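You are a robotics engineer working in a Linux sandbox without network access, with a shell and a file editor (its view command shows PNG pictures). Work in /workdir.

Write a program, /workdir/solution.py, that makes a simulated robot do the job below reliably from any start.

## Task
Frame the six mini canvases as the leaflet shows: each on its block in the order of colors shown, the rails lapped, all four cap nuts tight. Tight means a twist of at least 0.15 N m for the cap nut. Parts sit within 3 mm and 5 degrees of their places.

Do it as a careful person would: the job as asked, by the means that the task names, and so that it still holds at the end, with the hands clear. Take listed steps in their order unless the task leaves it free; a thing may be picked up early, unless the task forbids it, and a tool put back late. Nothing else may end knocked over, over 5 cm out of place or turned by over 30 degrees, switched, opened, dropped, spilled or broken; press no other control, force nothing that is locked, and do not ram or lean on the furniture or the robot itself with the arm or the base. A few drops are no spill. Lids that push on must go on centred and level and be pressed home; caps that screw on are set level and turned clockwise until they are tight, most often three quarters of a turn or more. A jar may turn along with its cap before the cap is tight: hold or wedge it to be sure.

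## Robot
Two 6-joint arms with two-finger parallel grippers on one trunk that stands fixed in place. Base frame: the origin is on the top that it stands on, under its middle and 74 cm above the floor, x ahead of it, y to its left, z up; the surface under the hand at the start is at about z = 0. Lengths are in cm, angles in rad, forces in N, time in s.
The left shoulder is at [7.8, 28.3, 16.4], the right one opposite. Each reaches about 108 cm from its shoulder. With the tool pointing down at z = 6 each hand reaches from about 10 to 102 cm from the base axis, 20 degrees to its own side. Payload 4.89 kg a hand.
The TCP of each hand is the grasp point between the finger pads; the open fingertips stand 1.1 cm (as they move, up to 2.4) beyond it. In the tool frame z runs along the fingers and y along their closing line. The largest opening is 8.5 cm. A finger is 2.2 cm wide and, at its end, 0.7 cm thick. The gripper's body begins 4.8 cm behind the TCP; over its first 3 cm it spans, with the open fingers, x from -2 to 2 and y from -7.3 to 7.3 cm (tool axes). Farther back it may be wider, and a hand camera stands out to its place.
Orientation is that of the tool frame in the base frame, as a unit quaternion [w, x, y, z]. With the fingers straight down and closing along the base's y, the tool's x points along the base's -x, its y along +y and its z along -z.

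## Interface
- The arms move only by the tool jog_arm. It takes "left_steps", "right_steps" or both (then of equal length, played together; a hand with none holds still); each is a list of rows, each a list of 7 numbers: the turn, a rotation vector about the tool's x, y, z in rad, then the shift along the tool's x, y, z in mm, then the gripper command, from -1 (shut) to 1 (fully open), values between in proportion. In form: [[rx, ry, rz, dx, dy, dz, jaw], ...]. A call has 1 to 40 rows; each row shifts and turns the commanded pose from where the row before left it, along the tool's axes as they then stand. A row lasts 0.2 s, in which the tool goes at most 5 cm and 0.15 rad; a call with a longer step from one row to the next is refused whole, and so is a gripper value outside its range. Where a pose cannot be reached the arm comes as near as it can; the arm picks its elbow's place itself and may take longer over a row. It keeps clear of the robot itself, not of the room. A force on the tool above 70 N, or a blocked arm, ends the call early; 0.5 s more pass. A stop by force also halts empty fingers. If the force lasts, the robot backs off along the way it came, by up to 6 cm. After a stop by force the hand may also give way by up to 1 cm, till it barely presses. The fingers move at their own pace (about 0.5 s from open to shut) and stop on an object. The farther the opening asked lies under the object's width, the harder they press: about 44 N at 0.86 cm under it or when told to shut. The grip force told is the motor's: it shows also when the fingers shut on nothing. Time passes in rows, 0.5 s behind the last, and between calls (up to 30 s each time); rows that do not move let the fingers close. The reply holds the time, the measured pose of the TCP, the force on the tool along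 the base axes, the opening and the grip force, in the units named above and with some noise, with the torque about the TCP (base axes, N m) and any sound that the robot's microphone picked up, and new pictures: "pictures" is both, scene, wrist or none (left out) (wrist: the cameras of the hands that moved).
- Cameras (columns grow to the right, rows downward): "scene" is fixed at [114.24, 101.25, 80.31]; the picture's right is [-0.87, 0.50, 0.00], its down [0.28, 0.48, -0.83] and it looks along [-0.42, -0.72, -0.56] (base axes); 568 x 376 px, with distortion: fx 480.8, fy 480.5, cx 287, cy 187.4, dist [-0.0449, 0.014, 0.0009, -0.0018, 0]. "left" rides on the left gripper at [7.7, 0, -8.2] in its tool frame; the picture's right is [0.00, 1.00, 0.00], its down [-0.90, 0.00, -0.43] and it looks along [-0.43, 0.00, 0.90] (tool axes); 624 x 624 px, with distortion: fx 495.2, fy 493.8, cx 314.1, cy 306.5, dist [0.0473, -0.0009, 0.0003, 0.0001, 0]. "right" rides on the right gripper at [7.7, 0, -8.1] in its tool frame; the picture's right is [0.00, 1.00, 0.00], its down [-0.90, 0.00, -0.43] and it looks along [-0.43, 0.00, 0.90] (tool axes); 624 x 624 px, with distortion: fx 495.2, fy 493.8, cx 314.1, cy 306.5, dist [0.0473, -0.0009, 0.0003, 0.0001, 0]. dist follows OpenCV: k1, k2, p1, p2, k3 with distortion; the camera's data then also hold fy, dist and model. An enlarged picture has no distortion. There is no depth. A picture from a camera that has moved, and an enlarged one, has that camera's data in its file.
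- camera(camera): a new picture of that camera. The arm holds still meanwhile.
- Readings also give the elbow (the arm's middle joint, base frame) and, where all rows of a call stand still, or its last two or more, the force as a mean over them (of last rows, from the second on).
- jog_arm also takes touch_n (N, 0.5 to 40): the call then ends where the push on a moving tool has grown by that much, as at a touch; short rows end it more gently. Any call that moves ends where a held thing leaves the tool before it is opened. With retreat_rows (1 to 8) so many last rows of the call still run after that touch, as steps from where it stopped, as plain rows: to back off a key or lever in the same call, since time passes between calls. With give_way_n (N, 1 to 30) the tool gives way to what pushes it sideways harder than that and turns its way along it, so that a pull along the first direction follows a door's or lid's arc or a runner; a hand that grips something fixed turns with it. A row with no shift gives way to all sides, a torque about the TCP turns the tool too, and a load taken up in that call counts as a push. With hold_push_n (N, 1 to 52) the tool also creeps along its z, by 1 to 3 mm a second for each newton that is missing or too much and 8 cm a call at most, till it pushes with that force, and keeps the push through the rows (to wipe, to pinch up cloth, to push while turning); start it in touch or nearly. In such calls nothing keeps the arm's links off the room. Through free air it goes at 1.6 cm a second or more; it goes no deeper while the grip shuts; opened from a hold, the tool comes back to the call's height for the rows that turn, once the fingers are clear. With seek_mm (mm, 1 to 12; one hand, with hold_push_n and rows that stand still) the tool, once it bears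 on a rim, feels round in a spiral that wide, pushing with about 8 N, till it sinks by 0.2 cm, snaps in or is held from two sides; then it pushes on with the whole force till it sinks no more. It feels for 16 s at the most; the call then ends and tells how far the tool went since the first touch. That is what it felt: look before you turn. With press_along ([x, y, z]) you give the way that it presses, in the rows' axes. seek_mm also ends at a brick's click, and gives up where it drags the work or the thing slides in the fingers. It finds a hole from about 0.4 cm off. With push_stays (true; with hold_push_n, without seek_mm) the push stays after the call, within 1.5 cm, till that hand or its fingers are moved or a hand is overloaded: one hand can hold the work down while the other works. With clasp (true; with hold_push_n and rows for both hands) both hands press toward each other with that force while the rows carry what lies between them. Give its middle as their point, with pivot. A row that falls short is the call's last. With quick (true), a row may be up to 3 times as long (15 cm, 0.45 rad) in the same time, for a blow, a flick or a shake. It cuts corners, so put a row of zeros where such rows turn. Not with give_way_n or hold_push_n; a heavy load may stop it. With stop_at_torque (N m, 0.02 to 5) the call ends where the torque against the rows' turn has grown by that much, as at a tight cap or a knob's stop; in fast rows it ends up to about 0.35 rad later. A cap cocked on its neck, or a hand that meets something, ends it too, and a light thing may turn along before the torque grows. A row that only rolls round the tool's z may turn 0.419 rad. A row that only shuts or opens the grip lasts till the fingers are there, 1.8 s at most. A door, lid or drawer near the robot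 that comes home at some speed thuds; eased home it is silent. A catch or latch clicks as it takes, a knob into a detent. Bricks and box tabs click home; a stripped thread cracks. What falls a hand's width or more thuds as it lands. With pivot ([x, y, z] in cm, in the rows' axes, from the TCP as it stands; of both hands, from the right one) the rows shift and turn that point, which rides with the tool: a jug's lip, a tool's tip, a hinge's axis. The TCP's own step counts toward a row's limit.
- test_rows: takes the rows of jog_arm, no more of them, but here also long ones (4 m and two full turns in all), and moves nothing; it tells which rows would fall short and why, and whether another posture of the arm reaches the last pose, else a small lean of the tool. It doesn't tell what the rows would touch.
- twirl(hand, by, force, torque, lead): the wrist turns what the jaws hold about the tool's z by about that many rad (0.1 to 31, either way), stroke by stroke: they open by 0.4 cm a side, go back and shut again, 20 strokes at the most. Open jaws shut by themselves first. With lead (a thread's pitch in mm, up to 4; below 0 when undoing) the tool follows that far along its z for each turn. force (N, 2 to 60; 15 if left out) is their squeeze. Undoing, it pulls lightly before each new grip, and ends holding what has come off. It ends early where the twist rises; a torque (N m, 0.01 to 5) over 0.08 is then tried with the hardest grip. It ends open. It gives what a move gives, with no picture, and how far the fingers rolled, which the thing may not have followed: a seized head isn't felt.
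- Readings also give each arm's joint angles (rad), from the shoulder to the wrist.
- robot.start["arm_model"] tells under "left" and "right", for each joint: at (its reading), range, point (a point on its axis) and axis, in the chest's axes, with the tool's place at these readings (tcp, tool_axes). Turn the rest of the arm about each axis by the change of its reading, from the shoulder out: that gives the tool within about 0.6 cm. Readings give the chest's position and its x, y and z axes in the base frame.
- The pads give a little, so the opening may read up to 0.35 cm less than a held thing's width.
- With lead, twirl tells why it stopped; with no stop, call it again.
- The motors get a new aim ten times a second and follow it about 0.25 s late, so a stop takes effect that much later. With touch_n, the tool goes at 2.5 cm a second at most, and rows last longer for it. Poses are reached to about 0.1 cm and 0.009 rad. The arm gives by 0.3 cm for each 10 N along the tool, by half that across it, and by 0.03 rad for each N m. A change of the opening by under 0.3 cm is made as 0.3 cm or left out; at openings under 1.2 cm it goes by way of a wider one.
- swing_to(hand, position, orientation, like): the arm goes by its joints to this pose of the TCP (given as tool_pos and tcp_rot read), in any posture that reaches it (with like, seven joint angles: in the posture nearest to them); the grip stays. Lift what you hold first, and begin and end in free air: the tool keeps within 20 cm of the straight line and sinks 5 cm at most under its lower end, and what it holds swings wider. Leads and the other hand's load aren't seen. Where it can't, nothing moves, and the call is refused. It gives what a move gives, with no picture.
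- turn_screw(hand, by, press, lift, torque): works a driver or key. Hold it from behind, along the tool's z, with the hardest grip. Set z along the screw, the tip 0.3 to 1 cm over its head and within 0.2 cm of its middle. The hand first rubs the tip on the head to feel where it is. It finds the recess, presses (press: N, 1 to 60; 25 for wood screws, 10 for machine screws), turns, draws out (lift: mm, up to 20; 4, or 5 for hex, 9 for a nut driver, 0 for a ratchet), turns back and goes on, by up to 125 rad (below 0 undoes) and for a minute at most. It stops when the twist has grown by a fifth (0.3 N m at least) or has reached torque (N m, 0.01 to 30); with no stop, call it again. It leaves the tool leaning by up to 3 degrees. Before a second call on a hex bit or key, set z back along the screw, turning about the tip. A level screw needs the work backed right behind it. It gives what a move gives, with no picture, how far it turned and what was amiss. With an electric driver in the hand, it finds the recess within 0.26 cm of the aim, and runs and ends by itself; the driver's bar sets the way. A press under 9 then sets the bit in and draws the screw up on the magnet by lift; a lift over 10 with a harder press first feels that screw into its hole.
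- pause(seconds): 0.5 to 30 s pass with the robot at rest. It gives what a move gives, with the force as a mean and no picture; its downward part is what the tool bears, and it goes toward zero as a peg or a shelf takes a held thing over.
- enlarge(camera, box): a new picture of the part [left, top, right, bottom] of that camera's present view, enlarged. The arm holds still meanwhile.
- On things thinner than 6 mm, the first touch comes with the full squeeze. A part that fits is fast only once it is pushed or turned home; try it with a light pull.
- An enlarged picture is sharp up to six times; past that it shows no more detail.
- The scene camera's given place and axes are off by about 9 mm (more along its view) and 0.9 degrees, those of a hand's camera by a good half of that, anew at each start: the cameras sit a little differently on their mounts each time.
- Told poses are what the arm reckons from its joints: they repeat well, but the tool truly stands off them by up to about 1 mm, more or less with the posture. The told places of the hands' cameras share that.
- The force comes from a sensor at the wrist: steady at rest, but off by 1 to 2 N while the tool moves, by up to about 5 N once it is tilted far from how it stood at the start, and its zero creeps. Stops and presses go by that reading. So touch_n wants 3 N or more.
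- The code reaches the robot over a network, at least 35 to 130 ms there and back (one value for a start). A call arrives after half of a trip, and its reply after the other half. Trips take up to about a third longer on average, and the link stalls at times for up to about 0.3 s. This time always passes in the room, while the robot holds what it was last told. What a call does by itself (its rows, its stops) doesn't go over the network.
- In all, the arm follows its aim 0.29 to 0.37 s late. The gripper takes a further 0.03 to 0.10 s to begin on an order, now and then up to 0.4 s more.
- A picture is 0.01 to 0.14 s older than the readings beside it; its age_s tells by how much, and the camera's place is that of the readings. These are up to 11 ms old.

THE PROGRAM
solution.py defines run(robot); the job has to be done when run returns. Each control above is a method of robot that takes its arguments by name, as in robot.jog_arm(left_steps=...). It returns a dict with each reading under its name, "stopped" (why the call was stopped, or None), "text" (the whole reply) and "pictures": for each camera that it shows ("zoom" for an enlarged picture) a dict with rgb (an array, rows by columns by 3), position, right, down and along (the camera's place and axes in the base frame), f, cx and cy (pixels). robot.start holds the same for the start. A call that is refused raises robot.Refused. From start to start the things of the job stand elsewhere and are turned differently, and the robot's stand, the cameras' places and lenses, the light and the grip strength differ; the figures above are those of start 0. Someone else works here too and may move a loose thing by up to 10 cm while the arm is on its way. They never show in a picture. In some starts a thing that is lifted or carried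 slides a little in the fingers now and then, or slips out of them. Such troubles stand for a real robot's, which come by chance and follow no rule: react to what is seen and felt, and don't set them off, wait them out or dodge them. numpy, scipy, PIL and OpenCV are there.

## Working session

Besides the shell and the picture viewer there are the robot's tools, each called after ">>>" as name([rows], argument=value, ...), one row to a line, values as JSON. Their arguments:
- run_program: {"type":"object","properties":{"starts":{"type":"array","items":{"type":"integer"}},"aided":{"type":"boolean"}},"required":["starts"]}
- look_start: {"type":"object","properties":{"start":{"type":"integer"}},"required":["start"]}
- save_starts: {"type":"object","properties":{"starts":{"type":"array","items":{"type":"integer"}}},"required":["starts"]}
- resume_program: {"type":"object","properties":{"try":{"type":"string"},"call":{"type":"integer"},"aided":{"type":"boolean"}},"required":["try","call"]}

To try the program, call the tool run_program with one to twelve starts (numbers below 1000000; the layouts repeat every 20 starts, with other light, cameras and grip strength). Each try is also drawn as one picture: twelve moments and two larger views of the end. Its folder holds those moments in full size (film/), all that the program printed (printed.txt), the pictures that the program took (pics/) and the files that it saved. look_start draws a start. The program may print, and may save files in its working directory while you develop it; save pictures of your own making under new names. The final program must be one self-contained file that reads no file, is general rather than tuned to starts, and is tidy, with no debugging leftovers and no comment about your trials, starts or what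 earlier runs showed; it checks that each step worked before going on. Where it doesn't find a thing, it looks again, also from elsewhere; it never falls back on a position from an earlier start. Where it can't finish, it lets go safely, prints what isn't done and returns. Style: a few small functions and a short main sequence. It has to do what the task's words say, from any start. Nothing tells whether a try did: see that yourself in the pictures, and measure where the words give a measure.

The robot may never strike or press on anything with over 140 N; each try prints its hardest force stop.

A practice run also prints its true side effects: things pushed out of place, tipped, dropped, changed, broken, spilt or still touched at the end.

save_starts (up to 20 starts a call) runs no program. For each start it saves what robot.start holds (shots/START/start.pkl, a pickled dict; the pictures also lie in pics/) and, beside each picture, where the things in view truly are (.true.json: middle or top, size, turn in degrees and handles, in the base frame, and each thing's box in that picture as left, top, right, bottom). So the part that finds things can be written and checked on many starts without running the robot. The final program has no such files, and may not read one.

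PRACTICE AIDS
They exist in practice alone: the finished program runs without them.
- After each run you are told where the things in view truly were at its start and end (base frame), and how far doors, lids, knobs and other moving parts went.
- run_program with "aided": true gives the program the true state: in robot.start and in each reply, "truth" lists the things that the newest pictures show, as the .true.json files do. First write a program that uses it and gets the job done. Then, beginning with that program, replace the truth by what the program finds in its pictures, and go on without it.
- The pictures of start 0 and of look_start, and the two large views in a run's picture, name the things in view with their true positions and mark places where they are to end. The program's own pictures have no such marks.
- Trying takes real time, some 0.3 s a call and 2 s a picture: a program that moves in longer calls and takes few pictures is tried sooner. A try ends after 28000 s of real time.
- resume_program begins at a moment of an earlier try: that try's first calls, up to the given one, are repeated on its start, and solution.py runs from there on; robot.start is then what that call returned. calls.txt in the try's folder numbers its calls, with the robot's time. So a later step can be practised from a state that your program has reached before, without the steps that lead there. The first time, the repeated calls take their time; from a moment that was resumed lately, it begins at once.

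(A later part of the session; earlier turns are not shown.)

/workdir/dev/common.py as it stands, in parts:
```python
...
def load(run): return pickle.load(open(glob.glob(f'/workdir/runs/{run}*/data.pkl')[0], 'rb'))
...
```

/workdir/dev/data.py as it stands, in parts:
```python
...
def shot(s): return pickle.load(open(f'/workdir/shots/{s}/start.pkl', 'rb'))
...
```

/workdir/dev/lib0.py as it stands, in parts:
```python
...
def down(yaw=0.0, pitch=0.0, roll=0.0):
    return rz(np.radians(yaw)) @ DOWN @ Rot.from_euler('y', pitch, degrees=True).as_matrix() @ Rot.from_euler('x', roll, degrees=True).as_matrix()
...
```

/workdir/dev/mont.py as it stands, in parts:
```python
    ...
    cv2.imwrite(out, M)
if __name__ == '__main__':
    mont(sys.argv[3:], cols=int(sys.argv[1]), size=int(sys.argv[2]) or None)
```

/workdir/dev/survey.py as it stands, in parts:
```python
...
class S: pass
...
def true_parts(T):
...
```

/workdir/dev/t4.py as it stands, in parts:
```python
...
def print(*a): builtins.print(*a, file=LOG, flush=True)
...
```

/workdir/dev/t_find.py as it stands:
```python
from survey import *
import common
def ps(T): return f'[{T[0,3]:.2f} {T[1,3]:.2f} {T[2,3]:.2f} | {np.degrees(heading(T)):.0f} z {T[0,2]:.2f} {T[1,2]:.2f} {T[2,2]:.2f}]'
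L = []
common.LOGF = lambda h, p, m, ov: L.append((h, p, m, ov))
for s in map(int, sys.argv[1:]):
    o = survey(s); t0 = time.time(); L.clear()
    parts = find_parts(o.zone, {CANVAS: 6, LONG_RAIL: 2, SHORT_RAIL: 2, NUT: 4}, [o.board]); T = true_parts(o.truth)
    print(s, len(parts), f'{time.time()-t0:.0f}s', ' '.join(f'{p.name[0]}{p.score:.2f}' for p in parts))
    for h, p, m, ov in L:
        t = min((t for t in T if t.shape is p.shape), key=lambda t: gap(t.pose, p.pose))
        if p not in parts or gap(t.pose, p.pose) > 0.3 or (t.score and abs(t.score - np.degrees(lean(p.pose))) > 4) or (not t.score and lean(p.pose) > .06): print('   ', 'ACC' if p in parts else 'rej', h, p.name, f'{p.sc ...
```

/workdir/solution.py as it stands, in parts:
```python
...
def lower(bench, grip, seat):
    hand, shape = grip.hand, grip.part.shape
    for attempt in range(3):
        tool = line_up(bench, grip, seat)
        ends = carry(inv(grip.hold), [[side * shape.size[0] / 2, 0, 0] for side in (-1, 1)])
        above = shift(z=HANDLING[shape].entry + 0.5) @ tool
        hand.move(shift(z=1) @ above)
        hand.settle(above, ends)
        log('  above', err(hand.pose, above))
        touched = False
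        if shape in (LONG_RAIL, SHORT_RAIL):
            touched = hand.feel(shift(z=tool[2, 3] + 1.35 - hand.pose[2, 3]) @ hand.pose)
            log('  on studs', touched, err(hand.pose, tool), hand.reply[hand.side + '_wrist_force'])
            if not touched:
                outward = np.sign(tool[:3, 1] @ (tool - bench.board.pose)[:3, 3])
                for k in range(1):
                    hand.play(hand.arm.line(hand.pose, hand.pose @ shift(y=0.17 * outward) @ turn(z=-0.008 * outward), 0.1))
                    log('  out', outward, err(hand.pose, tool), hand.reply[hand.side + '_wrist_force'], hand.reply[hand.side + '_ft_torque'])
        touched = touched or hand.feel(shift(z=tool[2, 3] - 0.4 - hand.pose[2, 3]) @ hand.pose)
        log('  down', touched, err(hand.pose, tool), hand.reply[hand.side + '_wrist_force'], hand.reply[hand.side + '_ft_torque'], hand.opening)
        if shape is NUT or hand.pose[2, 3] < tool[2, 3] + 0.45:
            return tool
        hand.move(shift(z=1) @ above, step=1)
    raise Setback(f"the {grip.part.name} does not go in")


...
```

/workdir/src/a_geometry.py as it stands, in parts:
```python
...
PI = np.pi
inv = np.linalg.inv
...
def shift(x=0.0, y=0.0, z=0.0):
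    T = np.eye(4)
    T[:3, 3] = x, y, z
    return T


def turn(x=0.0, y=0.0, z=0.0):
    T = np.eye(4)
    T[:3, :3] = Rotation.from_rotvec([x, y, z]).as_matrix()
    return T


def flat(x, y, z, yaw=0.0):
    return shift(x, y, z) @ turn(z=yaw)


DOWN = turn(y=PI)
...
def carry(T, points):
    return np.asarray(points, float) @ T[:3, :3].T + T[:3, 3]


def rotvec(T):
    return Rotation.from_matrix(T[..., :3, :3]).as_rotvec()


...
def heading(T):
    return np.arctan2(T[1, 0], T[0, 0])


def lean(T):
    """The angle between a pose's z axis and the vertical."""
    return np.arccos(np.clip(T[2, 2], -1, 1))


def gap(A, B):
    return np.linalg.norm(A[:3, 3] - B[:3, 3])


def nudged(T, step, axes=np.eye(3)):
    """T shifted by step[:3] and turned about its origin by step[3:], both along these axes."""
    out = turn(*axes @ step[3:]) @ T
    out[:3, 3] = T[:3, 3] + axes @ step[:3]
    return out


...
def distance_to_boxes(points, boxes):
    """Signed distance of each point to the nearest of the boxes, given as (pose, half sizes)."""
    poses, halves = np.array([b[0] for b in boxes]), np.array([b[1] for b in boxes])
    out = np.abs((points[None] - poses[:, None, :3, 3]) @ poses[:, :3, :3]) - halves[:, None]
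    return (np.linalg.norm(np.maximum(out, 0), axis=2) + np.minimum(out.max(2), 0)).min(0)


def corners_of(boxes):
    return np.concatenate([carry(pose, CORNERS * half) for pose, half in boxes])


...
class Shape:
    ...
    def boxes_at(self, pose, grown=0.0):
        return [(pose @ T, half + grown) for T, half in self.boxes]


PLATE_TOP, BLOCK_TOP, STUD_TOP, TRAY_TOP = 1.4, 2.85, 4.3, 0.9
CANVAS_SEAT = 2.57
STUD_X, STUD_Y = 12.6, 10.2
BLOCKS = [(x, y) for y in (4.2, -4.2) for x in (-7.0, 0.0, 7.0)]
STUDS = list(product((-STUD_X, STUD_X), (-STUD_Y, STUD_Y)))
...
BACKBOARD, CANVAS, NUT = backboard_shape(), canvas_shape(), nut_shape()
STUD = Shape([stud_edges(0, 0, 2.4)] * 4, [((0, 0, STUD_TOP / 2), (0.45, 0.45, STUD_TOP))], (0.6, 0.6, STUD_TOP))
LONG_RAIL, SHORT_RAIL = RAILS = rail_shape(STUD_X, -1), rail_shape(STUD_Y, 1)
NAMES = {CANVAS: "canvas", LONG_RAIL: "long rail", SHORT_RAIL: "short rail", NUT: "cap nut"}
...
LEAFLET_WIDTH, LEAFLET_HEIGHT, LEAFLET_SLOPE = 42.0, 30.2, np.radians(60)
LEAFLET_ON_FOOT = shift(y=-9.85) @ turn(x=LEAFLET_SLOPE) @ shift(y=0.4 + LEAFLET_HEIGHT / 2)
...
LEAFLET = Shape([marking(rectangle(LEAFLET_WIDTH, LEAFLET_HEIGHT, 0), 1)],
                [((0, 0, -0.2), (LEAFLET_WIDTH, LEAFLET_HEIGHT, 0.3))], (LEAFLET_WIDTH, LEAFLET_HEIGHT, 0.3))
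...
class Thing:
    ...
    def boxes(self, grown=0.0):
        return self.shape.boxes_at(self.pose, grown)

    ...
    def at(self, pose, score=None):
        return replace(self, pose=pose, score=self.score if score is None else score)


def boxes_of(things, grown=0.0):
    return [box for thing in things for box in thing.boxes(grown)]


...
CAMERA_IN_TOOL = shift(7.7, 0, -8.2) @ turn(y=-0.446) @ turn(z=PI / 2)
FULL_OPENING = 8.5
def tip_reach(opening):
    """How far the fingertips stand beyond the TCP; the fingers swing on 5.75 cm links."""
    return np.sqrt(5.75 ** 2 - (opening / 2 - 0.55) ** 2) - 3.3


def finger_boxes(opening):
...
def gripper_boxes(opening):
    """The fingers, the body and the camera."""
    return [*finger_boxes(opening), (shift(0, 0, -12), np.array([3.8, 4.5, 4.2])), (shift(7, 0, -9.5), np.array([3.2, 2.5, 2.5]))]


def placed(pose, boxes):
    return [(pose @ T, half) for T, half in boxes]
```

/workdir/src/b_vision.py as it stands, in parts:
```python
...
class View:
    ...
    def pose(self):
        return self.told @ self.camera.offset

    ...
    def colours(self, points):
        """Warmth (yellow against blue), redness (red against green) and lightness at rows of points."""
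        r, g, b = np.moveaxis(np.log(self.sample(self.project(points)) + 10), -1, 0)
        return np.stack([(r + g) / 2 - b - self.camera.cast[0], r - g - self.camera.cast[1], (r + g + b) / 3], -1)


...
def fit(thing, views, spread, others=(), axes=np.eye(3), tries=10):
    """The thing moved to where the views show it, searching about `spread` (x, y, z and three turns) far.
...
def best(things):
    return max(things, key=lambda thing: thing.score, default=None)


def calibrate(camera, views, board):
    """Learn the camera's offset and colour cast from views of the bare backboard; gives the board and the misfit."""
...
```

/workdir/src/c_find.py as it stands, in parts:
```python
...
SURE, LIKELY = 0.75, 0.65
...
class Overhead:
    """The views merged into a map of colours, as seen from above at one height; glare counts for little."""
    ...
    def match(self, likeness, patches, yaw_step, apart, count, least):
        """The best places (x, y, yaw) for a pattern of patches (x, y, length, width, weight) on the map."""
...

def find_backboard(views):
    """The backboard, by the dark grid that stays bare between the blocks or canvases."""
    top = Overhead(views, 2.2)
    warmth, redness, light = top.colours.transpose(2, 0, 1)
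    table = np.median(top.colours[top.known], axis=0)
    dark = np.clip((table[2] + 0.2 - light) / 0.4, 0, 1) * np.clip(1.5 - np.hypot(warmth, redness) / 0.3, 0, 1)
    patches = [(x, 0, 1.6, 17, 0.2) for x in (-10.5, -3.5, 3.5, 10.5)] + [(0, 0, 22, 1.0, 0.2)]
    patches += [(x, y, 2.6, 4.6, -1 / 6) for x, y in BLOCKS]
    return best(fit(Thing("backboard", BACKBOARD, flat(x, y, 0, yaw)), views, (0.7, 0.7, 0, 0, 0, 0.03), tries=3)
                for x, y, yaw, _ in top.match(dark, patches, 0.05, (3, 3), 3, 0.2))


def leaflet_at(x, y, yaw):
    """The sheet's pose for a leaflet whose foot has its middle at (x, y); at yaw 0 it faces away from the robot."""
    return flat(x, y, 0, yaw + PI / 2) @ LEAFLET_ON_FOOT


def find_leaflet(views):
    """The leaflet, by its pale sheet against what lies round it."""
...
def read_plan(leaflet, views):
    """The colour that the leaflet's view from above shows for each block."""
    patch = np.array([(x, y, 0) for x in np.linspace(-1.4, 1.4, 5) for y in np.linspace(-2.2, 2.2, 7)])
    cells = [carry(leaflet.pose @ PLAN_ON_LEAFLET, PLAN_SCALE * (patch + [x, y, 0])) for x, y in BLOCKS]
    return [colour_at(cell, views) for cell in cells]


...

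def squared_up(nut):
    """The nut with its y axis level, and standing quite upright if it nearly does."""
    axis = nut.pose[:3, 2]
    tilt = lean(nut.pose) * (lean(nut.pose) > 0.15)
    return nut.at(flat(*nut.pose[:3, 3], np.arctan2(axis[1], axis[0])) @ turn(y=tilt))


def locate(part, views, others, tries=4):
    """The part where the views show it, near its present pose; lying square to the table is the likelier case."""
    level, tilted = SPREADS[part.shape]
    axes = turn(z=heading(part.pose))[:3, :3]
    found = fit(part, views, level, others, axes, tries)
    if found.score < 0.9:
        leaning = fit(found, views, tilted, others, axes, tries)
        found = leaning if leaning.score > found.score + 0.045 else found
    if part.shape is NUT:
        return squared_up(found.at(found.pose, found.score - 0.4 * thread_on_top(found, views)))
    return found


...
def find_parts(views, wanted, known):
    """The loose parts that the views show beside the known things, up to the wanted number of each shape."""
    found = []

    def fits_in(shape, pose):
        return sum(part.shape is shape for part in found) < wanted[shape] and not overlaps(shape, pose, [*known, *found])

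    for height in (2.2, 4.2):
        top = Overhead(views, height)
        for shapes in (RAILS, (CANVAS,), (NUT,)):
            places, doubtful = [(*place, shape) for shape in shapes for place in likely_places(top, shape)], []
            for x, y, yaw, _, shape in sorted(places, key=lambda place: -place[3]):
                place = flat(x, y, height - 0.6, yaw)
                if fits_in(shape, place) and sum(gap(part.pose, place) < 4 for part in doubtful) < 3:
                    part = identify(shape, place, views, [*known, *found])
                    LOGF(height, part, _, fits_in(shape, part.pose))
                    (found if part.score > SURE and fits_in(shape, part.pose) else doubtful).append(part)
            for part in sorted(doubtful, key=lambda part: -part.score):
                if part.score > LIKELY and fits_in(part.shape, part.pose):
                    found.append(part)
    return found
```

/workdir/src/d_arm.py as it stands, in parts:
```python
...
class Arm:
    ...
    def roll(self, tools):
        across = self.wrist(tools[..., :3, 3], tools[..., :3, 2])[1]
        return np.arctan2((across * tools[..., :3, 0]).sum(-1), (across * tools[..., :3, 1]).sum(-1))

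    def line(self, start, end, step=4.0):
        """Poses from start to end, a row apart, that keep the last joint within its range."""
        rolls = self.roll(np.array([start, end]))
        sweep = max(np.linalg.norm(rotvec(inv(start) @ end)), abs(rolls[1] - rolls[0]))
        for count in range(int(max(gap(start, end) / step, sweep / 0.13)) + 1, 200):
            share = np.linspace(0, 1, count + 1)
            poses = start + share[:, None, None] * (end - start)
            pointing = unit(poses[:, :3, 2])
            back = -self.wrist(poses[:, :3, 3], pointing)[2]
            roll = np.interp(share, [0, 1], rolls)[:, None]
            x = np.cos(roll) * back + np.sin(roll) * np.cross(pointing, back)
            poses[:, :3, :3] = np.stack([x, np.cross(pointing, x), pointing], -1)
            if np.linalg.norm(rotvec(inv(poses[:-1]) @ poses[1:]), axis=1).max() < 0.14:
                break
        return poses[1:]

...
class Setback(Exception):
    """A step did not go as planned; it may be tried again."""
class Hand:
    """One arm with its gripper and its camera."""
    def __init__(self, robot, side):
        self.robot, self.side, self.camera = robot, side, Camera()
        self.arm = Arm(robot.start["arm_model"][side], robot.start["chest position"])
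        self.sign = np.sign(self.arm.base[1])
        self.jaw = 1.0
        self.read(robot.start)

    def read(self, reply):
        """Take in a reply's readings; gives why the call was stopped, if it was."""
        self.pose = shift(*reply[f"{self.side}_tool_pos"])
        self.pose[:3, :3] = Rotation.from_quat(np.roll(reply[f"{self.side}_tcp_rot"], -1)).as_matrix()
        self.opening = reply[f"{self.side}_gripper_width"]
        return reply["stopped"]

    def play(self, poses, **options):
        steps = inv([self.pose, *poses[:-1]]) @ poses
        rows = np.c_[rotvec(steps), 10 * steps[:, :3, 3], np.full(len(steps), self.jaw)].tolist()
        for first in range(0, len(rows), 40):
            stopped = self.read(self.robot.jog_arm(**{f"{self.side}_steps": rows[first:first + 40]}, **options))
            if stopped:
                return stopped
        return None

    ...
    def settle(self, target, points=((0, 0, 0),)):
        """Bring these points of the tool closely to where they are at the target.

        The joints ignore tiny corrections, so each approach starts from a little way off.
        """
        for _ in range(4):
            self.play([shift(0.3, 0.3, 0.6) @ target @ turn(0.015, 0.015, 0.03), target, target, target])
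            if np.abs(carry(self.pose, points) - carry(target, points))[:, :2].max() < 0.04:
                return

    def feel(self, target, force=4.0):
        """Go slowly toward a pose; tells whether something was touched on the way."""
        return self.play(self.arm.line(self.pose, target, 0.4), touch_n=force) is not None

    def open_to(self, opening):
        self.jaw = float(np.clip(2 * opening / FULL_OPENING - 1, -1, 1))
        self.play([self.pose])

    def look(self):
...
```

```bash
cd /workdir && cp -r src /tmp/src_ctx3 && python3 - <<'EOF'
p='src/c_find.py'; s=open(p).read()
s=s.replace('''                    LOGF(height, part, _, fits_in(shape, part.pose))
''','')
old=s[s.index('def find_backboard'):s.index('def leaflet_at')]
s=s.replace(old,'''def find_backboard(views, seated=(), yaw_before=PI / 2):
    """The backboard, by the dark grid that stays bare between the blocks; of its two like turns, the nearer one."""
    top = Overhead(views, 2.2)
    warmth, redness, light = top.colours.transpose(2, 0, 1)
    table = np.median(top.colours[top.known], axis=0)
    dark = np.clip((table[2] + 0.2 - light) / 0.4, 0, 1) * np.clip(1.5 - np.hypot(warmth, redness) / 0.3, 0, 1)
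    patches = [(x, 0, 1.6, 17, 0.2) for x in (-10.5, -3.5, 3.5, 10.5)] + [(0, 0, 22, 1.0, 0.2)]
    patches += [(x, y, 2.6, 4.6, -1 / 6) for x, y in BLOCKS]
    poses = [flat(x, y, 0, yaw + PI * round((yaw_before - yaw) / PI)) for x, y, yaw, _ in top.match(dark, patches, 0.05, (3, 3), 3, 0.1)]
    return best(fit(Thing("backboard", BACKBOARD, pose), views, (0.7, 0.7, 0, 0, 0, 0.03), riding(pose, seated), tries=3) for pose in poses)


''')
old=s[s.index('def squared_up'):s.index('def locate')]
s=s.replace(old,'''def squared_up(nut):
    """The nut with its y axis level, and standing quite straight if it nearly does."""
    x, y, _ = nut.pose[:3, 2]
    yaw, tilt = (np.arctan2(y, x), lean(nut.pose)) if np.hypot(x, y) > 0.15 else (0, PI * round(lean(nut.pose) / PI))
    return nut.at(flat(*nut.pose[:3, 3], yaw) @ turn(y=tilt))


''')
open(p,'w').write(s)

p='src/a_geometry.py'; s=open(p).read()
s=s.replace('''def boxes_of(things, grown=0.0):''','''def riding(pose, things):
    """Things that are given in the frame of this pose, in the base frame."""
    return [thing.at(pose @ thing.pose) for thing in things]


def boxes_of(things, grown=0.0):''')
s=s.replace('''def nudged(''','''def swing(A, B):
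    return np.linalg.norm(rotvec(inv(A) @ B))


def nudged(''')
open(p,'w').write(s)

p='src/d_arm.py'; s=open(p).read()
s=s.replace("sweep = max(np.linalg.norm(rotvec(inv(start) @ end)), abs(rolls[1] - rolls[0]))","sweep = max(swing(start, end), abs(rolls[1] - rolls[0]))")
s=s.replace('''        self.jaw = 1.0
        self.read(robot.start)
''','''        self.asked, self.grip = FULL_OPENING, None
        self.read(robot.start)
''')
s=s.replace("np.full(len(steps), self.jaw)]","np.full(len(steps), 2 * self.asked / FULL_OPENING - 1)]")
s=s.replace('''        self.jaw = float(np.clip(2 * opening / FULL_OPENING - 1, -1, 1))
        self.play([self.pose])
''','''        self.asked = np.clip(opening, 0, FULL_OPENING)
        self.play([self.pose])

    def holds_something(self):
        return self.opening > self.asked + 0.35

    def twirl(self, **options):
        stopped = self.read(self.robot.twirl(hand=self.side, **options))
        self.asked = self.opening
        return stopped
''')
s=s.replace('''            self.play([shift(0.3, 0.3, 0.6) @ target @ turn(0.015, 0.015, 0.03), target, target, target])
''','''            beside = shift(0.3, 0.3, 0.6) @ target @ turn(0.015, 0.015, 0.03)
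            if self.play([*self.arm.line(self.pose, beside), target, target, target]):
                raise Setback(f"the {self.side} hand was stopped")
''')
open(p,'w').write(s)
EOF
cat > src/e_plan.py <<'EOF'


# ---------------------------------------------------------------- choosing how to hold a part

@dataclass(frozen=True)
class Handling:
    """How one kind of part is held, set in and set down."""
    spins: int  # ways to turn the grip about the part's upright axis
    twins: int  # turns about that axis that leave the part as it was
    offsets: tuple  # where the grip may lie from the part's middle, toward the camera
    tips: tuple  # how far the fingertips may stay above the part's underside
    entry: float  # how high over its seat the part first meets the frame
    sight: tuple  # where the tool waits, from its final pose, to see both the part and its seat
    releases: tuple  # leans in degrees from which the part, let go, falls upright or a quarter turn short of it


# A rail is held near one end, so that the camera sees that end and its stud.
HANDLING = {CANVAS: Handling(4, 2, (0, -1.3, 1.3), (0.3,), 0.9, (-5, 0, -4.6), (0,)),
            LONG_RAIL: Handling(2, 2, (STUD_X - 6, STUD_X - 4.5), (1.0, 1.5), 2.9, (0, 3.5, -4.6), (0, 36, 123)),
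            SHORT_RAIL: Handling(2, 2, (STUD_Y - 6, STUD_Y - 4.5), (1.0, 1.5), 1.9, (0, 3.5, -4.6), (0, 36, 123)),
            NUT: Handling(24, 24, (0, -0.5, 0.5), (0.3,), 0.9, (-3, 0, -3.4), (0, 22.5, 34, 112))}
HOVER = 6.0
LEAFLET_ROOM = 0.8
OUT_OF_REACH = 50


@dataclass
class Grip:
    """A way to take a part: by which hand, with the tool at `hold` in the part's frame."""
    hand: Hand
    part: Thing
    hold: np.ndarray
    width: float
    opening: float
    cost: float

    @property
    def tool(self):
        return self.part.pose @ self.hold


def room(boxes, things):
    """How far the boxes stay from the things, up to 1 cm."""
    corners = corners_of(boxes)
    points = np.concatenate([thing.points() for thing in things])
    points = points[((points > corners.min(0) - 1) & (points < corners.max(0) + 1)).all(1)]
    return min(distance_to_boxes(points, boxes).min(initial=1.0), distance_to_boxes(corners, boxes_of(things)).min())


def lowest(pose, boxes):
    return corners_of(placed(pose, boxes))[:, 2].min()


def holds(part):
    """Tool poses in the part's frame that put the pads flat on it, with its width there and a cost."""
    shape, handling = part.shape, HANDLING[part.shape]
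    faces = [turn(x=k * PI / 2) for k in range(4 if shape in RAILS else 1)]
    floor = part.points()[:, 2].min()
    for face, spin, tilt in product(faces, range(handling.spins), range(-8, 8) if shape is NUT else (-1, 0, 1)):
        hold = face @ turn(z=2 * PI * spin / handling.spins) @ turn(y=PI + tilt * PI / 8)
        tool = part.pose @ hold
        if tool[2, 2] > -0.66 or (shape is NUT and tilt and abs(tool[2, 1]) > 0.1):
            continue
        width = shape.size[0] if shape is NUT else np.abs(hold[:3, 1]) @ shape.size
        axis = np.abs(hold[:3, 2]).argmax()
        square = min(abs(hold[axis, 2]), 1)
        for offset, tips in product(handling.offsets, handling.tips):
            bite = (shape.size[axis] / 2 - tips - 1.1 * np.sqrt(1 - square ** 2) * (shape is not NUT)) / square
            grip = hold @ shift(offset, 0, min(bite, 0.45) - tip_reach(width))
            sunk = max(floor + 0.22 - lowest(part.pose @ grip, finger_boxes(width)), 0)
            cost = 4 * (1 + tool[2, 2]) + 0.8 * (width > 6) + 2 * sunk + (offset != handling.offsets[0]) + (tips != handling.tips[0])
            yield grip @ shift(z=sunk / tool[2, 2]), width, cost


def reach_cost(hand, tools, leaflet):
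    """What speaks against these tool poses: a long reach, a wound-up wrist, the leaflet in the way."""
    clear = hand.arm.clearance(tools, leaflet.boxes())
    far = np.linalg.norm(tools[:, :3, 3] - hand.arm.base, axis=1)
    return 0.01 * far + 0.2 * np.abs(hand.arm.roll(tools)) + np.where(clear < LEAFLET_ROOM, 3 - 0.6 * clear, 0)


def grips(part, hands, others, leaflet):
    """All the ways to take the part that leave room for the fingers."""
    found = []
    for hold, width, cost in holds(part):
        tool = part.pose @ hold
        if lowest(tool, gripper_boxes(width)[-2:]) < TRAY_TOP + 0.5:
            continue
        for play in (1.1, 0.5):
            spare = room(placed(tool, gripper_boxes(width + play)), others)
            if spare > 0.3:
                break
        for hand in hands:
            total = cost + (play < 1) + 8 * max(0.3 - spare, 0) + reach_cost(hand, tool[None], leaflet)[0]
            if spare > -0.1 and total < OUT_OF_REACH:
                found.append(Grip(hand, part, hold, width, width + play, total))
    return found


def best_move(options, goals_for, others, leaflet):
    """The best pair of a grip and a pose to bring its part to, or None; goals_for(grip) lists (pose, cost)."""
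    moves = []
    for grip in sorted(options, key=lambda grip: grip.cost):
        goals = goals_for(grip)
        if goals:
            tools = np.array([goal for goal, _ in goals]) @ grip.hold
            costs = grip.cost + reach_cost(grip.hand, tools, leaflet) + [cost for _, cost in goals]
            costs += 0.15 * np.abs(grip.hand.arm.roll(tools) - grip.hand.arm.roll(grip.tool))
            moves += [(cost, grip, goal) for cost, (goal, _) in zip(costs, goals) if cost < OUT_OF_REACH]
        if len(moves) > 3000:
            break
    for _, grip, goal in sorted(moves, key=lambda move: move[0])[:1000]:
        if room(placed(goal @ grip.hold, gripper_boxes(grip.width + 0.5)), others(grip.part)) > -0.1:
            return grip, goal
    return None


def seat_goals(grip, seat):
    """The part's poses in its seat, if this grip can bring it there."""
    shape = grip.part.shape
    if grip.hold[2, 2] > (-0.99 if shape is NUT else -0.9):
        return []
    twins = HANDLING[shape].twins
    return [(seat @ turn(z=2 * PI * k / twins), 0.0) for k in range(twins)]


def resting_goals(grip, spots):
    """Poses on these spots in which to let the part go, so that it ends more nearly upright than it was."""
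    shape, goals = grip.part.shape, []
    axis = np.array([1.0, 0, 0]) if shape in RAILS else grip.hold[:3, 1]
    headings = [turn(z=yaw) for yaw in np.linspace(0, 2 * PI, 12 if shape is NUT else 2, endpoint=False)]
    for angle in {side * np.radians(release) for release in HANDLING[shape].releases for side in (-1, 1)}:
        attitude = turn(*angle * axis)
        attitude[2, 3] = -carry(attitude, shape.points)[:, 2].min()
        tool = attitude @ grip.hold
        steep = tool[2, 2] < (-0.5 if shape in RAILS else -0.66)
        if abs(angle) <= max(lean(grip.part.pose) - 0.3, 0) and steep and lowest(tool, gripper_boxes(grip.width + 0.3)) > 0:
            goals += [(spot @ way @ attitude, 4 * abs(angle) + 4 * (1 + tool[2, 2]) + cost) for spot, cost in spots for way in headings]
    return goals


def free_spots(part, homes, others):
    """The places where larger or like parts lay flat and that are now bare, with a cost that favours the inner ones."""
    homes = [home for home in homes if (home.shape in RAILS) == (part.shape in RAILS) and home.shape is not NUT]
    middle = np.mean([home.pose[:3, 3] for home in homes], axis=0)
    spots = [flat(*home.pose[:2, 3], home.points()[:, 2].min(), heading(home.pose)) for home in homes
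             if abs(np.sin(2 * lean(home.pose))) < 0.1 and room(home.boxes(0.3), others) > 0]
    return [(spot, 0.1 * np.linalg.norm(spot[:2, 3] - middle[:2]) - spot[2, 3]) for spot in spots]
EOF
cat > src/f_bench.py <<'EOF'


# ---------------------------------------------------------------- the work bench

class Unfinished(Exception):
    """The job cannot be carried on."""


def aimed(point, distance, yaw=0.0, pitch=0.0):
    """The tool pose whose camera looks at the point from this far."""
    facing = turn(z=yaw) @ DOWN @ turn(y=pitch)
    return shift(*point) @ facing @ shift(*-carry(CAMERA_IN_TOOL, [0, 0, distance]))


class Bench:
    """The two hands, and all that is known of the things on the table.

    Parts to do and seated parts are given in the backboard's frame.
    """

    def __init__(self, robot):
        self.right, self.left = self.hands = Hand(robot, "right"), Hand(robot, "left")
        self.board = self.leaflet = self.leaflet_home = None
        self.to_do, self.seated, self.loose, self.homes = [], [], [], []
        self.surveys = 0

    def fixed(self):
        return [self.board, *riding(self.board.pose, self.seated)]

    def others(self, part):
        return [*self.fixed(), *(other for other in self.loose if other is not part)]

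    def clearance(self, hand, poses):
        return hand.arm.clearance(np.array(poses), self.leaflet.boxes()).min() if self.leaflet else np.inf

    def go(self, hand, target):
        """Take a hand to a pose above the work, by a higher way if the arm would brush the leaflet."""
        ways = [[shift(z=rise) @ hand.pose, shift(z=rise) @ target] for rise in (0, 8, 16)]
        way = max(ways, key=lambda way: min(self.clearance(hand, hand.arm.line(*way)), LEAFLET_ROOM))
        hand.move(*([] if way is ways[0] else way), target)

    def park(self, hand):
        rest = flat(42, hand.sign * 42, 32) @ DOWN
        if gap(hand.pose, rest) > 1:
            hand.move(shift(z=max(14 - hand.pose[2, 3], 0)) @ hand.pose)
            self.go(hand, rest)

    def travel(self, hand, target):
        self.park(self.left if hand is self.right else self.right)
        self.go(hand, target)

    def look(self, hand, pose):
        self.travel(hand, pose)
        return hand.look()

    def look_round(self, hand, poses):
        """Views from those of the poses that the arm can take up."""
        return [self.look(hand, pose) for pose in poses if self.clearance(hand, [pose]) > LEAFLET_ROOM]

    def look_closely(self, hand, tool):
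        """Two near views of what lies under this tool pose; the hand ends hovering over it."""
        side = np.sign(tool[:3, 1] @ (hand.arm.base - tool[:3, 3]))
        return [self.look(hand, tool @ shift(0, 5 * side, -HOVER - 4)), self.look(hand, tool @ shift(z=-HOVER))]

    def follow_board(self, views, covering):
        """Take up any slight shift of the backboard."""
        board = fit(self.board, views, (0.5, 0.5, 0, 0, 0, 0.02), [covering, *self.fixed()[1:]])
        if board.score < LIKELY:
            raise Setback("the backboard is not where it was")
        self.board = board


# ---------------------------------------------------------------- the leaflet

def view_leaflet(bench):
    """Find the leaflet, from more places if need be; gives the views."""
    views = []
    for point, distance, yaw in (((23, 3, 13), 52, 2.5), ((23, -8, 13), 50, 2.7), ((23, 12, 13), 48, 2.3)):
        views.append(bench.look(bench.right, aimed(point, distance, yaw, -0.45)))
        bench.leaflet = find_leaflet(views)
        if bench.leaflet.score > 0.7:
            return views
    raise Unfinished("the leaflet cannot be seen")


def leaflet_grip(bench, goal):
    """The hand and the hold on the leaflet's top edge that keep the arm clear of the room and the trunk."""
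    def awkwardness(option):
        hand, hold = option
        tools = np.array([bench.leaflet.pose, goal]) @ hold
        return np.abs(tools[:, 1, 3] + 2 * hand.sign).max() + 2 * np.abs(hand.arm.roll(tools)).max()

    edges = [shift(along, LEAFLET_HEIGHT / 2 - 0.6, -0.15) @ turn(x=PI / 2) @ turn(z=flip) for along in (0, -2, 2, -4, 4) for flip in (0, PI)]
    return min(product(bench.hands, edges), key=awkwardness)


def move_leaflet(bench, goal):
    """Take the leaflet by its top edge and stand it at this pose."""
    for _ in range(3):
        hand, hold = leaflet_grip(bench, goal)
        tool = bench.leaflet.pose @ hold
        hand.open_to(FULL_OPENING)
        bench.travel(hand, shift(10, 0, 8) @ tool)
        hand.move(shift(z=6) @ tool, shift(z=2.5) @ tool)
        try:
            if not hand.feel(tool):
                hand.open_to(0)
                hand.move(shift(z=0.6) @ tool, step=0.5)
                hand.move(shift(z=0.6) @ goal @ hold, step=1.5)
                hand.feel(goal @ hold)
        except Setback as setback:
            print(f"Moving the leaflet: {setback}.")
        hand.open_to(FULL_OPENING)
        hand.move(shift(z=6) @ hand.pose, shift(10, 0, 8) @ hand.pose, step=2)
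        bench.leaflet = bench.leaflet.at(tool @ inv(hold) if gap(hand.pose, tool) < 1 else goal)
        view_leaflet(bench)
        if gap(bench.leaflet.pose, goal) < 1.5:
            return


def leaflet_places(bench):
    """Where the leaflet may stand, between the trunk and the work."""
    def front(pose):
        return carry(pose, LEAFLET.points)[:, 0].max()

    places = [leaflet_at(x, y, yaw) for x in np.arange(19, 26.1, 1.75) for y in range(-6, 7, 2) for yaw in (-0.2, -0.1, 0, 0.1, 0.2)]
    return [place for place in places if front(place) < max(front(bench.leaflet_home), 33)
            and room(LEAFLET.boxes_at(place, 2), bench.others(None)) > 0]


def make_room(bench, hand, poses):
    """Stand the leaflet aside if the arm would brush it at one of these poses."""
    def merit(place):
        spare = hand.arm.clearance(np.array(poses), LEAFLET.boxes_at(place)).min()
        return min(spare, 2.0) - 0.05 * gap(place, bench.leaflet.pose) - swing(place, bench.leaflet.pose)

    if bench.clearance(hand, poses) < LEAFLET_ROOM:
        move_leaflet(bench, max(leaflet_places(bench), key=merit))
    if bench.clearance(hand, poses) < 0:
        raise Setback("the leaflet is in the arm's way")


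# ---------------------------------------------------------------- looking over the table

def view_table(bench):
    """Views of the whole table, from other places each time."""
    ahead, aside, height = ((0, 0, 28), (4, 5, 23), (-3, 9, 32))[bench.surveys % 3]
    bench.surveys += 1
    views = []
    for hand in bench.hands:
        hand.open_to(FULL_OPENING)
        places = [(46, 3), (58, 5), (46, 20), (58, 22), (58, 38), (46, 38)]
        views += bench.look_round(hand, [flat(x + ahead, hand.sign * (y + aside), height) @ DOWN for x, y in places])
    return views


def view_backboard(bench):
    """Find the backboard; gives the views."""
    for _ in range(3):
        views = view_table(bench)
        board = find_backboard(views, bench.seated, heading(bench.board.pose) if bench.board else PI / 2)
        if board and board.score > 0.4:
            bench.board = board
            return views
    raise Unfinished("the backboard cannot be seen")


def learn_camera(bench, hand):
    """Calibrate a hand's camera on the bare backboard."""
    for _ in range(3):
        middle = bench.board.pose[:3, 3] + [0, 0, 2]
        poses = [aimed(middle + [dx, dy, 0], distance, yaw) for dx, dy, distance, yaw in
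                 ((-2, -7, 32, 0), (0, 0, 21, -1.4), (0, 0, 30, -1.4), (-2, 7, 32, 0), (0, 0, 30, 1.4), (0, 0, 21, 1.4))]
        make_room(bench, hand, poses)
        bench.board, misfit = calibrate(hand.camera, bench.look_round(hand, poses), bench.board)
        if misfit < 0.8:
            return
        view_backboard(bench)
    raise Unfinished(f"the {hand.side} camera cannot be calibrated")


def survey(bench, views=None):
    """Find the parts that are still to go in, looking again while some are missing."""
    wanted = {shape: sum(step.shape is shape for step in bench.to_do) for shape in NAMES}
    for _ in range(3):
        bench.loose = find_parts(views or view_backboard(bench), wanted, bench.fixed())
        if len(bench.loose) == len(bench.to_do):
            return
        views = None
EOF
cat > src/g_work.py <<'EOF'


# ---------------------------------------------------------------- handling the parts

IN_HAND = (0.5, 0.1, 0.3, 0.01, 0.08, 0.015)
SLID_IN_HAND = (1.3, 0.1, 0.5, 0.01, 0.25, 0.015)
THREAD_PITCH_MM = 1.0
NUT_TORQUE = 0.24


def reach(bench, grip):
    """Look closely at the part and bring the open fingers round it; False if it lies otherwise than was planned for."""
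    hand, planned = grip.hand, grip.part
    hand.open_to(grip.opening)
    grip.part = locate(planned, bench.look_closely(hand, grip.tool), bench.others(planned), tries=8)
    if grip.part.score < SURE:
        raise Setback(f"the {planned.name} is not where it was")
    bench.loose[bench.loose.index(planned)] = grip.part
    if gap(grip.part.pose, planned.pose) > 0.5 or swing(grip.part.pose, planned.pose) > 0.15:
        return False
    hand.settle(grip.tool @ shift(z=-2.5))
    if hand.feel(grip.tool) and gap(hand.pose, grip.tool) > 0.25:
        back_off(hand, grip.opening)
        raise Setback(f"the fingers met something beside the {planned.name}")
    return True


def lift(bench, grip):
    hand = grip.hand
    hand.open_to(grip.width - 0.9)
    if abs(hand.opening - grip.width + 0.1) > 0.35:
        back_off(hand, grip.opening)
        raise Setback(f"the fingers missed the {grip.part.name}")
    bench.loose.remove(grip.part)
    hand.grip, grip.hold = grip, inv(grip.part.pose) @ hand.pose
    hand.move(shift(z=HOVER + 0.5) @ hand.pose, step=2)


def back_off(hand, opening):
    """Open the fingers, draw them out along their length and rise."""
    hand.open_to(opening)
    hand.grip = None
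    clear = hand.pose @ shift(z=-2.5)
    hand.move(clear, shift(z=HOVER - 2) @ clear, step=1.5)


def set_down(bench, grip, pose):
    """Leave the held part on the table at this pose, by touch."""
    hand, tool = grip.hand, pose @ grip.hold
    hand.move(shift(z=max(tool[2, 3] + HOVER - hand.pose[2, 3], 0)) @ hand.pose, step=2)
    bench.travel(hand, shift(z=HOVER + 1) @ tool)
    hand.feel(shift(z=-0.4) @ tool)
    back_off(hand, grip.width + 0.5)


def line_up(bench, grip, seat):
    """See the held part and its seat in one picture; gives the part's pose when seated."""
    hand, part = grip.hand, grip.part
    tool = bench.board.pose @ seat @ grip.hold
    inward = np.sign(tool[:3, 1] @ (bench.board.pose - tool)[:3, 3])
    sight = np.array(HANDLING[part.shape].sight) * [1, inward, -1]
    views = [bench.look(hand, shift(*tool[:2, :2] @ sight[:2], sight[2]) @ tool)]
    held = part.at(hand.pose @ inv(grip.hold), 0.0)
    for spread in (IN_HAND, SLID_IN_HAND):
        if held.score < 0.85:
            held = best([held, fit(held, views, spread, axes=hand.pose[:3, :3])])
    if held.score < SURE or not hand.holds_something() or swing(inv(held.pose) @ hand.pose, grip.hold) > 0.4:
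        raise Setback(f"the {part.name} has slipped in the fingers")
    grip.hold = inv(held.pose) @ hand.pose
    bench.follow_board(views, held)
    goal = bench.board.pose @ seat
    if part.shape is NUT:
        stud = fit(Thing("stud", STUD, flat(*goal[:2, 3], 0)), views, (0.1, 0.1, 0, 0, 0, 0), [held, *bench.fixed()[1:]])
        goal[:2, 3] = (stud if stud.score > SURE else part.at(goal)).pose[:2, 3]
    return goal


def lower(bench, grip, seat):
    """Bring the held part down into its seat, or a nut onto its stud; gives the seat's pose."""
    hand, shape = grip.hand, grip.part.shape

    def sink_to(height, force=4.0):
        return hand.feel(shift(z=tool[2, 3] + height - hand.pose[2, 3]) @ hand.pose, force)

    for _ in range(3):
        goal = line_up(bench, grip, seat)
        tool = goal @ grip.hold
        above = shift(z=HANDLING[shape].entry + 0.5) @ tool
        hand.move(shift(z=1) @ above)
        hand.settle(above, carry(inv(grip.hold), ends_of(shape)))
        if shape not in RAILS:
            sink_to(-0.4)
        elif not sink_to(1.35):
            # The laps only mesh with the rails pushed outward on their studs.
            outward = np.sign(tool[:3, 1] @ (tool - bench.board.pose)[:3, 3])
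            hand.move(hand.pose @ shift(y=0.17 * outward) @ turn(z=-0.008 * outward), step=0.1)
            sink_to(-0.4, 9.0)
        if hand.holds_something() and hand.pose[2, 3] < tool[2, 3] + (0.8 if shape is NUT else 0.45):
            return goal
        hand.move(shift(z=1) @ above, step=1)
    raise Setback(f"the {grip.part.name} does not go in")


def tighten(grip, goal):
    """Centre the open fingers on a nut that sits on its stud, and turn it till it is tight."""
    hand = grip.hand
    hand.open_to(grip.width + 1.1)
    hand.grip = None
    height = (hand.pose @ inv(grip.hold))[2, 3] + tip_reach(grip.width) - 0.35
    hand.settle(flat(*goal[:2, 3], height, heading(hand.pose) + PI) @ DOWN)
    stopped = None
    for _ in range(4):
        stopped = stopped or hand.twirl(by=25, force=15, torque=NUT_TORQUE, lead=THREAD_PITCH_MM)
    if "torque asked for" not in (stopped or ""):
        back_off(hand, grip.width + 1.1)
        raise Setback(f"the cap nut has not come tight ({stopped})")


def ends_of(shape):
    return np.array([[-1, 0, 0], [1, 0, 0]]) * shape.size[0] / 2 * (shape is not NUT)


def sits(part, seat, leeway=0.3):
    """Whether the part is in this seat, or at most `leeway` above it."""
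    off = carry(inv(seat) @ part.pose, ends_of(part.shape))
    return lean(part.pose) < 0.087 and (np.abs(np.abs(off) - np.abs(ends_of(part.shape))) < [0.3, 0.3, leeway]).all()


def check(bench, hand, step, tool):
    """See that the part stayed in its seat when let go."""
    views = bench.look_closely(hand, tool)
    bench.follow_board(views, step.at(bench.board.pose @ step.pose))
    seat = bench.board.pose @ step.pose
    part = locate(step.at(seat), views, bench.fixed()[1:])
    if part.score < LIKELY or not sits(part, seat):
        raise Setback(f"the {step.name} does not sit right")


# ---------------------------------------------------------------- the job

def steps_for(colours):
    """The leaflet's steps in their order, each as the part in its seat."""
    return [*(Thing(f"canvas on block {n}", CANVAS, flat(*BLOCKS[k], CANVAS_SEAT, PI / 2), colour=colours[k])
              for n, k in enumerate((2, 1, 0, 5, 4, 3), 1)),
            *(Thing(f"long rail {n}", LONG_RAIL, flat(0, y, 2.4)) for n, y in enumerate((STUD_Y, -STUD_Y), 1)),
            *(Thing(f"short rail {n}", SHORT_RAIL, flat(x, 0, 2.4, PI / 2)) for n, x in enumerate((STUD_X, -STUD_X), 1)),
            *(Thing(f"cap nut {n}", NUT, flat(x, y, 4.1)) for n, (x, y) in enumerate(STUDS, 1))]


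def parts_for(bench, step):
    """The loose parts that would do for this step; canvases are paired with the blocks by hue."""
    parts = [part for part in bench.loose if part.shape is step.shape]
    if step.shape is not CANVAS or not parts:
        return parts
    steps = [other for other in bench.to_do if other.shape is CANVAS]
    wanted, seen = (np.array([complex(*thing.colour[:2]) for thing in things]) for things in (steps, parts))
    apart = np.abs(np.angle(wanted[:, None] * seen.conj()))
    return [parts[j] for i, j in zip(*linear_sum_assignment(apart ** 2)) if steps[i] is step and apart[i, j] < 0.6]


def prepare_move(bench, parts, goals_for):
    """The best way to bring one of the parts to one of its goals, with the leaflet out of the arm's way; or None."""
    options = [grip for part in parts for grip in grips(part, bench.hands, bench.others(part), bench.leaflet)]
    move = best_move(options, goals_for, bench.others, bench.leaflet)
    if move:
        grip, goal = move
        poses = [grip.tool, goal @ grip.hold]
        if grip.part.shape is NUT and lean(poses[1]) > 3:
            poses += [poses[1] @ turn(z=grip.hand.arm.roll(poses[1]) - roll) for roll in np.linspace(-2.9, 2.9, 13)]
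        make_room(bench, grip.hand, poses)
    return move


def rearrange(bench, parts):
    """Set one of the parts down on a free spot, or else its nearest neighbour, so that it can be taken better."""
    neighbours = sorted((other for other in bench.loose if other not in parts), key=lambda other: room(other.boxes(), parts))
    for part in [*parts, *neighbours[:2]]:
        spots = free_spots(part, bench.homes, bench.others(part if lean(part.pose) > 0.6 else None))
        move = prepare_move(bench, [part], lambda grip: resting_goals(grip, spots))
        if move:
            grip, goal = move
            if reach(bench, grip):
                lift(bench, grip)
                set_down(bench, grip, goal)
                floor = carry(goal, part.shape.points)[:, 2].min()
                bench.loose.append(part.at(flat(*goal[:2, 3], floor + part.shape.size[2] / 2, heading(goal) * (part.shape is not NUT))))
            return
    raise Setback(f"the fingers find no hold on the {parts[0].name}")


def advance(bench, step):
    """Make one move toward a step; tells whether the step is done."""
    seat, parts = bench.board.pose @ step.pose, parts_for(bench, step)
    if not parts:
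        raise Setback(f"the {step.name} is not to be seen")
    there = [part for part in parts if sits(part, seat, 1.0 if step.shape is NUT else 0.3)]
    if there and step.shape is not NUT:
        bench.loose.remove(there[0])
        return True
    move = prepare_move(bench, there or parts, lambda grip: seat_goals(grip, seat))
    if not move:
        rearrange(bench, parts)
        return False
    grip, goal = move
    if not reach(bench, grip):
        return False
    if there:
        bench.loose.remove(grip.part)
        goal = grip.part.pose
    else:
        lift(bench, grip)
        goal = lower(bench, grip, inv(bench.board.pose) @ goal)
    tool = goal @ grip.hold
    if step.shape is NUT:
        tighten(grip, goal)
    back_off(grip.hand, grip.width + (1.1 if step.shape is NUT else 0.5))
    check(bench, grip.hand, step, tool)
    return True


def empty_hands(bench):
    """Put back what a hand still holds."""
    for hand in bench.hands:
        if hand.grip and hand.holds_something():
            set_down(bench, hand.grip, hand.grip.part.pose)
        elif hand.grip or hand.pose[2, 3] < 8:
            back_off(hand, hand.opening)


def install(bench, step):
    """Carry a step through; after a setback, look over the table and try again."""
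    setbacks, upset = 0, False
    for _ in range(14):
        try:
            if upset:
                empty_hands(bench)
                survey(bench)
                upset = False
            if advance(bench, step):
                bench.to_do.remove(step)
                bench.seated.append(step)
                return
        except Setback as setback:
            print(f"At the {step.name}: {setback}.")
            setbacks, upset = setbacks + 1, True
            if setbacks == 6:
                break
    raise Unfinished(f"the {step.name} could not be put in")


def prepare(bench):
    """Read the leaflet, calibrate the cameras and find the parts."""
    leaflet_views = view_leaflet(bench)
    bench.leaflet_home = bench.leaflet.pose
    views = view_backboard(bench)
    for hand in bench.hands:
        learn_camera(bench, hand)
    leaflet = find_leaflet(leaflet_views)
    if bench.leaflet.pose is bench.leaflet_home:
        bench.leaflet = leaflet
    bench.leaflet_home = leaflet.pose
    bench.to_do = steps_for(read_plan(leaflet, leaflet_views))
    survey(bench, views)
    bench.homes = list(bench.loose)


def tidy_up(bench):
    """Let go, stand the leaflet back in its place and take the hands away."""
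    empty_hands(bench)
    if bench.leaflet_home is not None and bench.leaflet.pose is not bench.leaflet_home:
        move_leaflet(bench, bench.leaflet_home)
    for hand in bench.hands:
        bench.park(hand)
EOF
cat > src/z_main.py <<'EOF'


def run(robot):
    bench = Bench(robot)
    try:
        prepare(bench)
        while bench.to_do:
            install(bench, bench.to_do[0])
    except (Unfinished, Setback, robot.Refused) as trouble:
        print(f"Stopped: {trouble}. Not done: {', '.join(step.name for step in bench.to_do) or 'the whole frame'}.")
    try:
        tidy_up(bench)
    except (Unfinished, Setback, robot.Refused) as trouble:
        print(f"Could not tidy up: {trouble}.")
EOF
sed -i 's/^common.LOGF.*$//' dev/t_find.py
cat > dev/t_plan2.py <<'EOF'
from survey import *
import common, copy
def ps(T): return f'[{T[0,3]:.1f} {T[1,3]:.1f} {T[2,3]:.2f}|{np.degrees(heading(T)):.0f} z {T[0,2]:.2f} {T[1,2]:.2f} {T[2,2]:.2f}]'
def found(s):
    f = f'/tmp/found{s}.pkl'; o = survey(s); S = [CANVAS, LONG_RAIL, SHORT_RAIL, NUT]
    if not os.path.exists(f):
        parts = find_parts(o.zone, {CANVAS: 6, LONG_RAIL: 2, SHORT_RAIL: 2, NUT: 4}, [o.board])
        pickle.dump([(S.index(p.shape), p.pose, p.score, p.colour) for p in parts], open(f, 'wb'))
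    return o, [Thing(NAMES[S[k]], S[k], *r) for k, *r in pickle.load(open(f, 'rb'))]
def ml(bench, goal):
    hand, hold = leaflet_grip(bench, goal)
    print('    LEAFLET', ps(bench.leaflet.pose @ inv(LEAFLET_ON_FOOT)), '->', ps(goal @ inv(LEAFLET_ON_FOOT)), hand.side, (bench.leaflet.pose @ hold)[1, 3].round(1), (goal @ hold)[1, 3].round(1)); bench.leaflet = bench.leaflet.at(goal)
common.move_leaflet = ml
V = '-v' in sys.argv
def show(tag, g, goal):
    if V or tag != 'seat' or g.hold[2, 2] > -.99 or g.cost > 2.5: print('   ', tag, g.part.name, g.hand.side, f'{g.cost:.1f}', ps(g.part.pose), 'hold', ps(g.hold), g.opening, 'tool', ps(g.tool), '->', ps(goal @ g.hold), ps(goal) if tag != 'seat' else '')
if __name__ == '__main__':
  for s in [int(a) for a in sys.argv[1:] if a != '-v']:
    class Rb: start = shot(s - 20)
    b = Bench(Rb); o, b.loose = found(s); b.homes = list(b.loose); b.board, b.leaflet, b.leaflet_home = o.board, o.leaflet, o.leaflet.pose
    b.to_do = steps_for(read_plan(o.leaflet, o.leaf)); T = true_parts(o.truth); print(s); t0 = time.time(); names = []; hands = ''
    while b.to_do:
        step = b.to_do[0]; seat = b.board.pose @ step.pose; parts = parts_for(b, step)
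        try: move = prepare_move(b, parts, lambda g: seat_goals(g, seat))
        except Setback as e: print('    SETBACK', step.name, e); b.to_do.pop(0); continue
        if move:
            g, goal = move; show('seat', g, goal); b.loose.remove(g.part); b.to_do.remove(step); b.seated.append(step); hands += g.hand.side[0]
            if step.shape is CANVAS: names.append(min(T, key=lambda t: gap(t.pose, g.part.pose)).name + f'{np.degrees(np.arctan2(*g.part.colour[:2])):.0f}')
        else:
            part = parts[0]; spots = free_spots(part, b.homes, b.others(part))
            move = prepare_move(b, [part], lambda g: resting_goals(g, spots))
            if not move: print('    STUCK', step.name, len(spots)); break
            g, goal = move; show('stage', g, goal); b.loose.remove(part)
            b.loose.append(part.at(flat(*goal[:2, 3], carry(goal, part.shape.points)[:, 2].min() + part.shape.size[2] / 2, heading(goal))))
    print('   ', hands, *names, f'{time.time() - t0:.0f}s')
EOF
cd dev; export OMP_NUM_THREADS=1; (python3 t_plan2.py 20 21 22 23 24 25 26 27 28 29 > /tmp/a.txt 2>&1 & python3 t_plan2.py 30 31 32 33 34 35 36 37 38 39 > /tmp/b.txt 2>&1; wait); cat /tmp/a.txt /tmp/b.txt
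```

```text
20
    seat canvas right 1.4 [57.6 31.5 1.50|93 z 0.00 -0.00 1.00] hold [-0.9 0.0 2.07|180 z 0.38 0.00 -0.92] 6.1 tool [57.7 30.7 3.57|-87 z -0.02 0.38 -0.92] -> [64.3 -3.3 4.64|-84 z -0.04 0.38 -0.92] 
    LEAFLET [24.0 3.6 0.00|101 z 0.00 -0.00 1.00] -> [22.5 4.0 0.00|101 z -0.00 0.00 1.00] left -1.3 -1.0
    SETBACK cap nut 1 the leaflet is in the arm's way
    LEAFLET [22.5 4.0 0.00|101 z -0.00 0.00 1.00] -> [22.5 0.0 0.00|101 z -0.00 0.00 1.00] left -1.0 -5.0
    seat cap nut left 3.8 [65.8 28.3 1.60|0 z 0.00 0.00 1.00] hold [-0.0 0.0 2.03|180 z 0.00 0.00 -1.00] 3.2 tool [65.8 28.3 3.63|180 z 0.00 0.00 -1.00] -> [43.2 9.8 6.13|156 z 0.00 -0.00 -1.00] 
    LEAFLET [22.5 0.0 0.00|101 z -0.00 0.00 1.00] -> [22.5 0.0 0.00|101 z -0.00 0.00 1.00] left -1.0 -1.0
    SETBACK cap nut 3 the leaflet is in the arm's way
    LEAFLET [22.5 0.0 0.00|101 z -0.00 0.00 1.00] -> [22.5 0.0 0.00|101 z -0.00 0.00 1.00] left -1.0 -1.0
    SETBACK cap nut 4 the leaflet is in the arm's way
    lllrllrrrrl orange61 pink-2 purple-51 blue-121 teal-158 yellow85 6s
21
    LEAFLET [20.0 6.6 0.00|88 z 0.00 0.00 1.00] -> [20.8 2.0 0.00|84 z -0.00 0.00 1.00] right 4.8 0.5
    seat canvas left 4.6 [55.5 39.6 1.44|-180 z -0.00 0.00 1.00] hold [0.0 -0.0 1.81|-0 z -0.00 0.00 -1.00] 6.100000000000001 tool [55.5 39.6 3.24|-180 z 0.00 -0.00 -1.00] -> [49.3 -3.5 4.38|78 z -0.00 -0.00 -1.00] 
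    LEAFLET [20.8 2.0 0.00|84 z -0.00 0.00 1.00] -> [20.8 2.0 0.00|84 z -0.00 0.00 1.00] right 2.5 2.5
    SETBACK cap nut 1 the leaflet is in the arm's way
    LEAFLET [20.8 2.0 0.00|84 z -0.00 0.00 1.00] -> [20.8 2.0 0.00|84 z -0.00 0.00 1.00] right 2.5 2.5
    SETBACK cap nut 2 the leaflet is in the arm's way
    LEAFLET [20.8 2.0 0.00|84 z -0.00 0.00 1.00] -> [20.8 2.0 0.00|84 z -0.00 0.00 1.00] right 2.5 2.5
    SETBACK cap nut 3 the leaflet is in the arm's way
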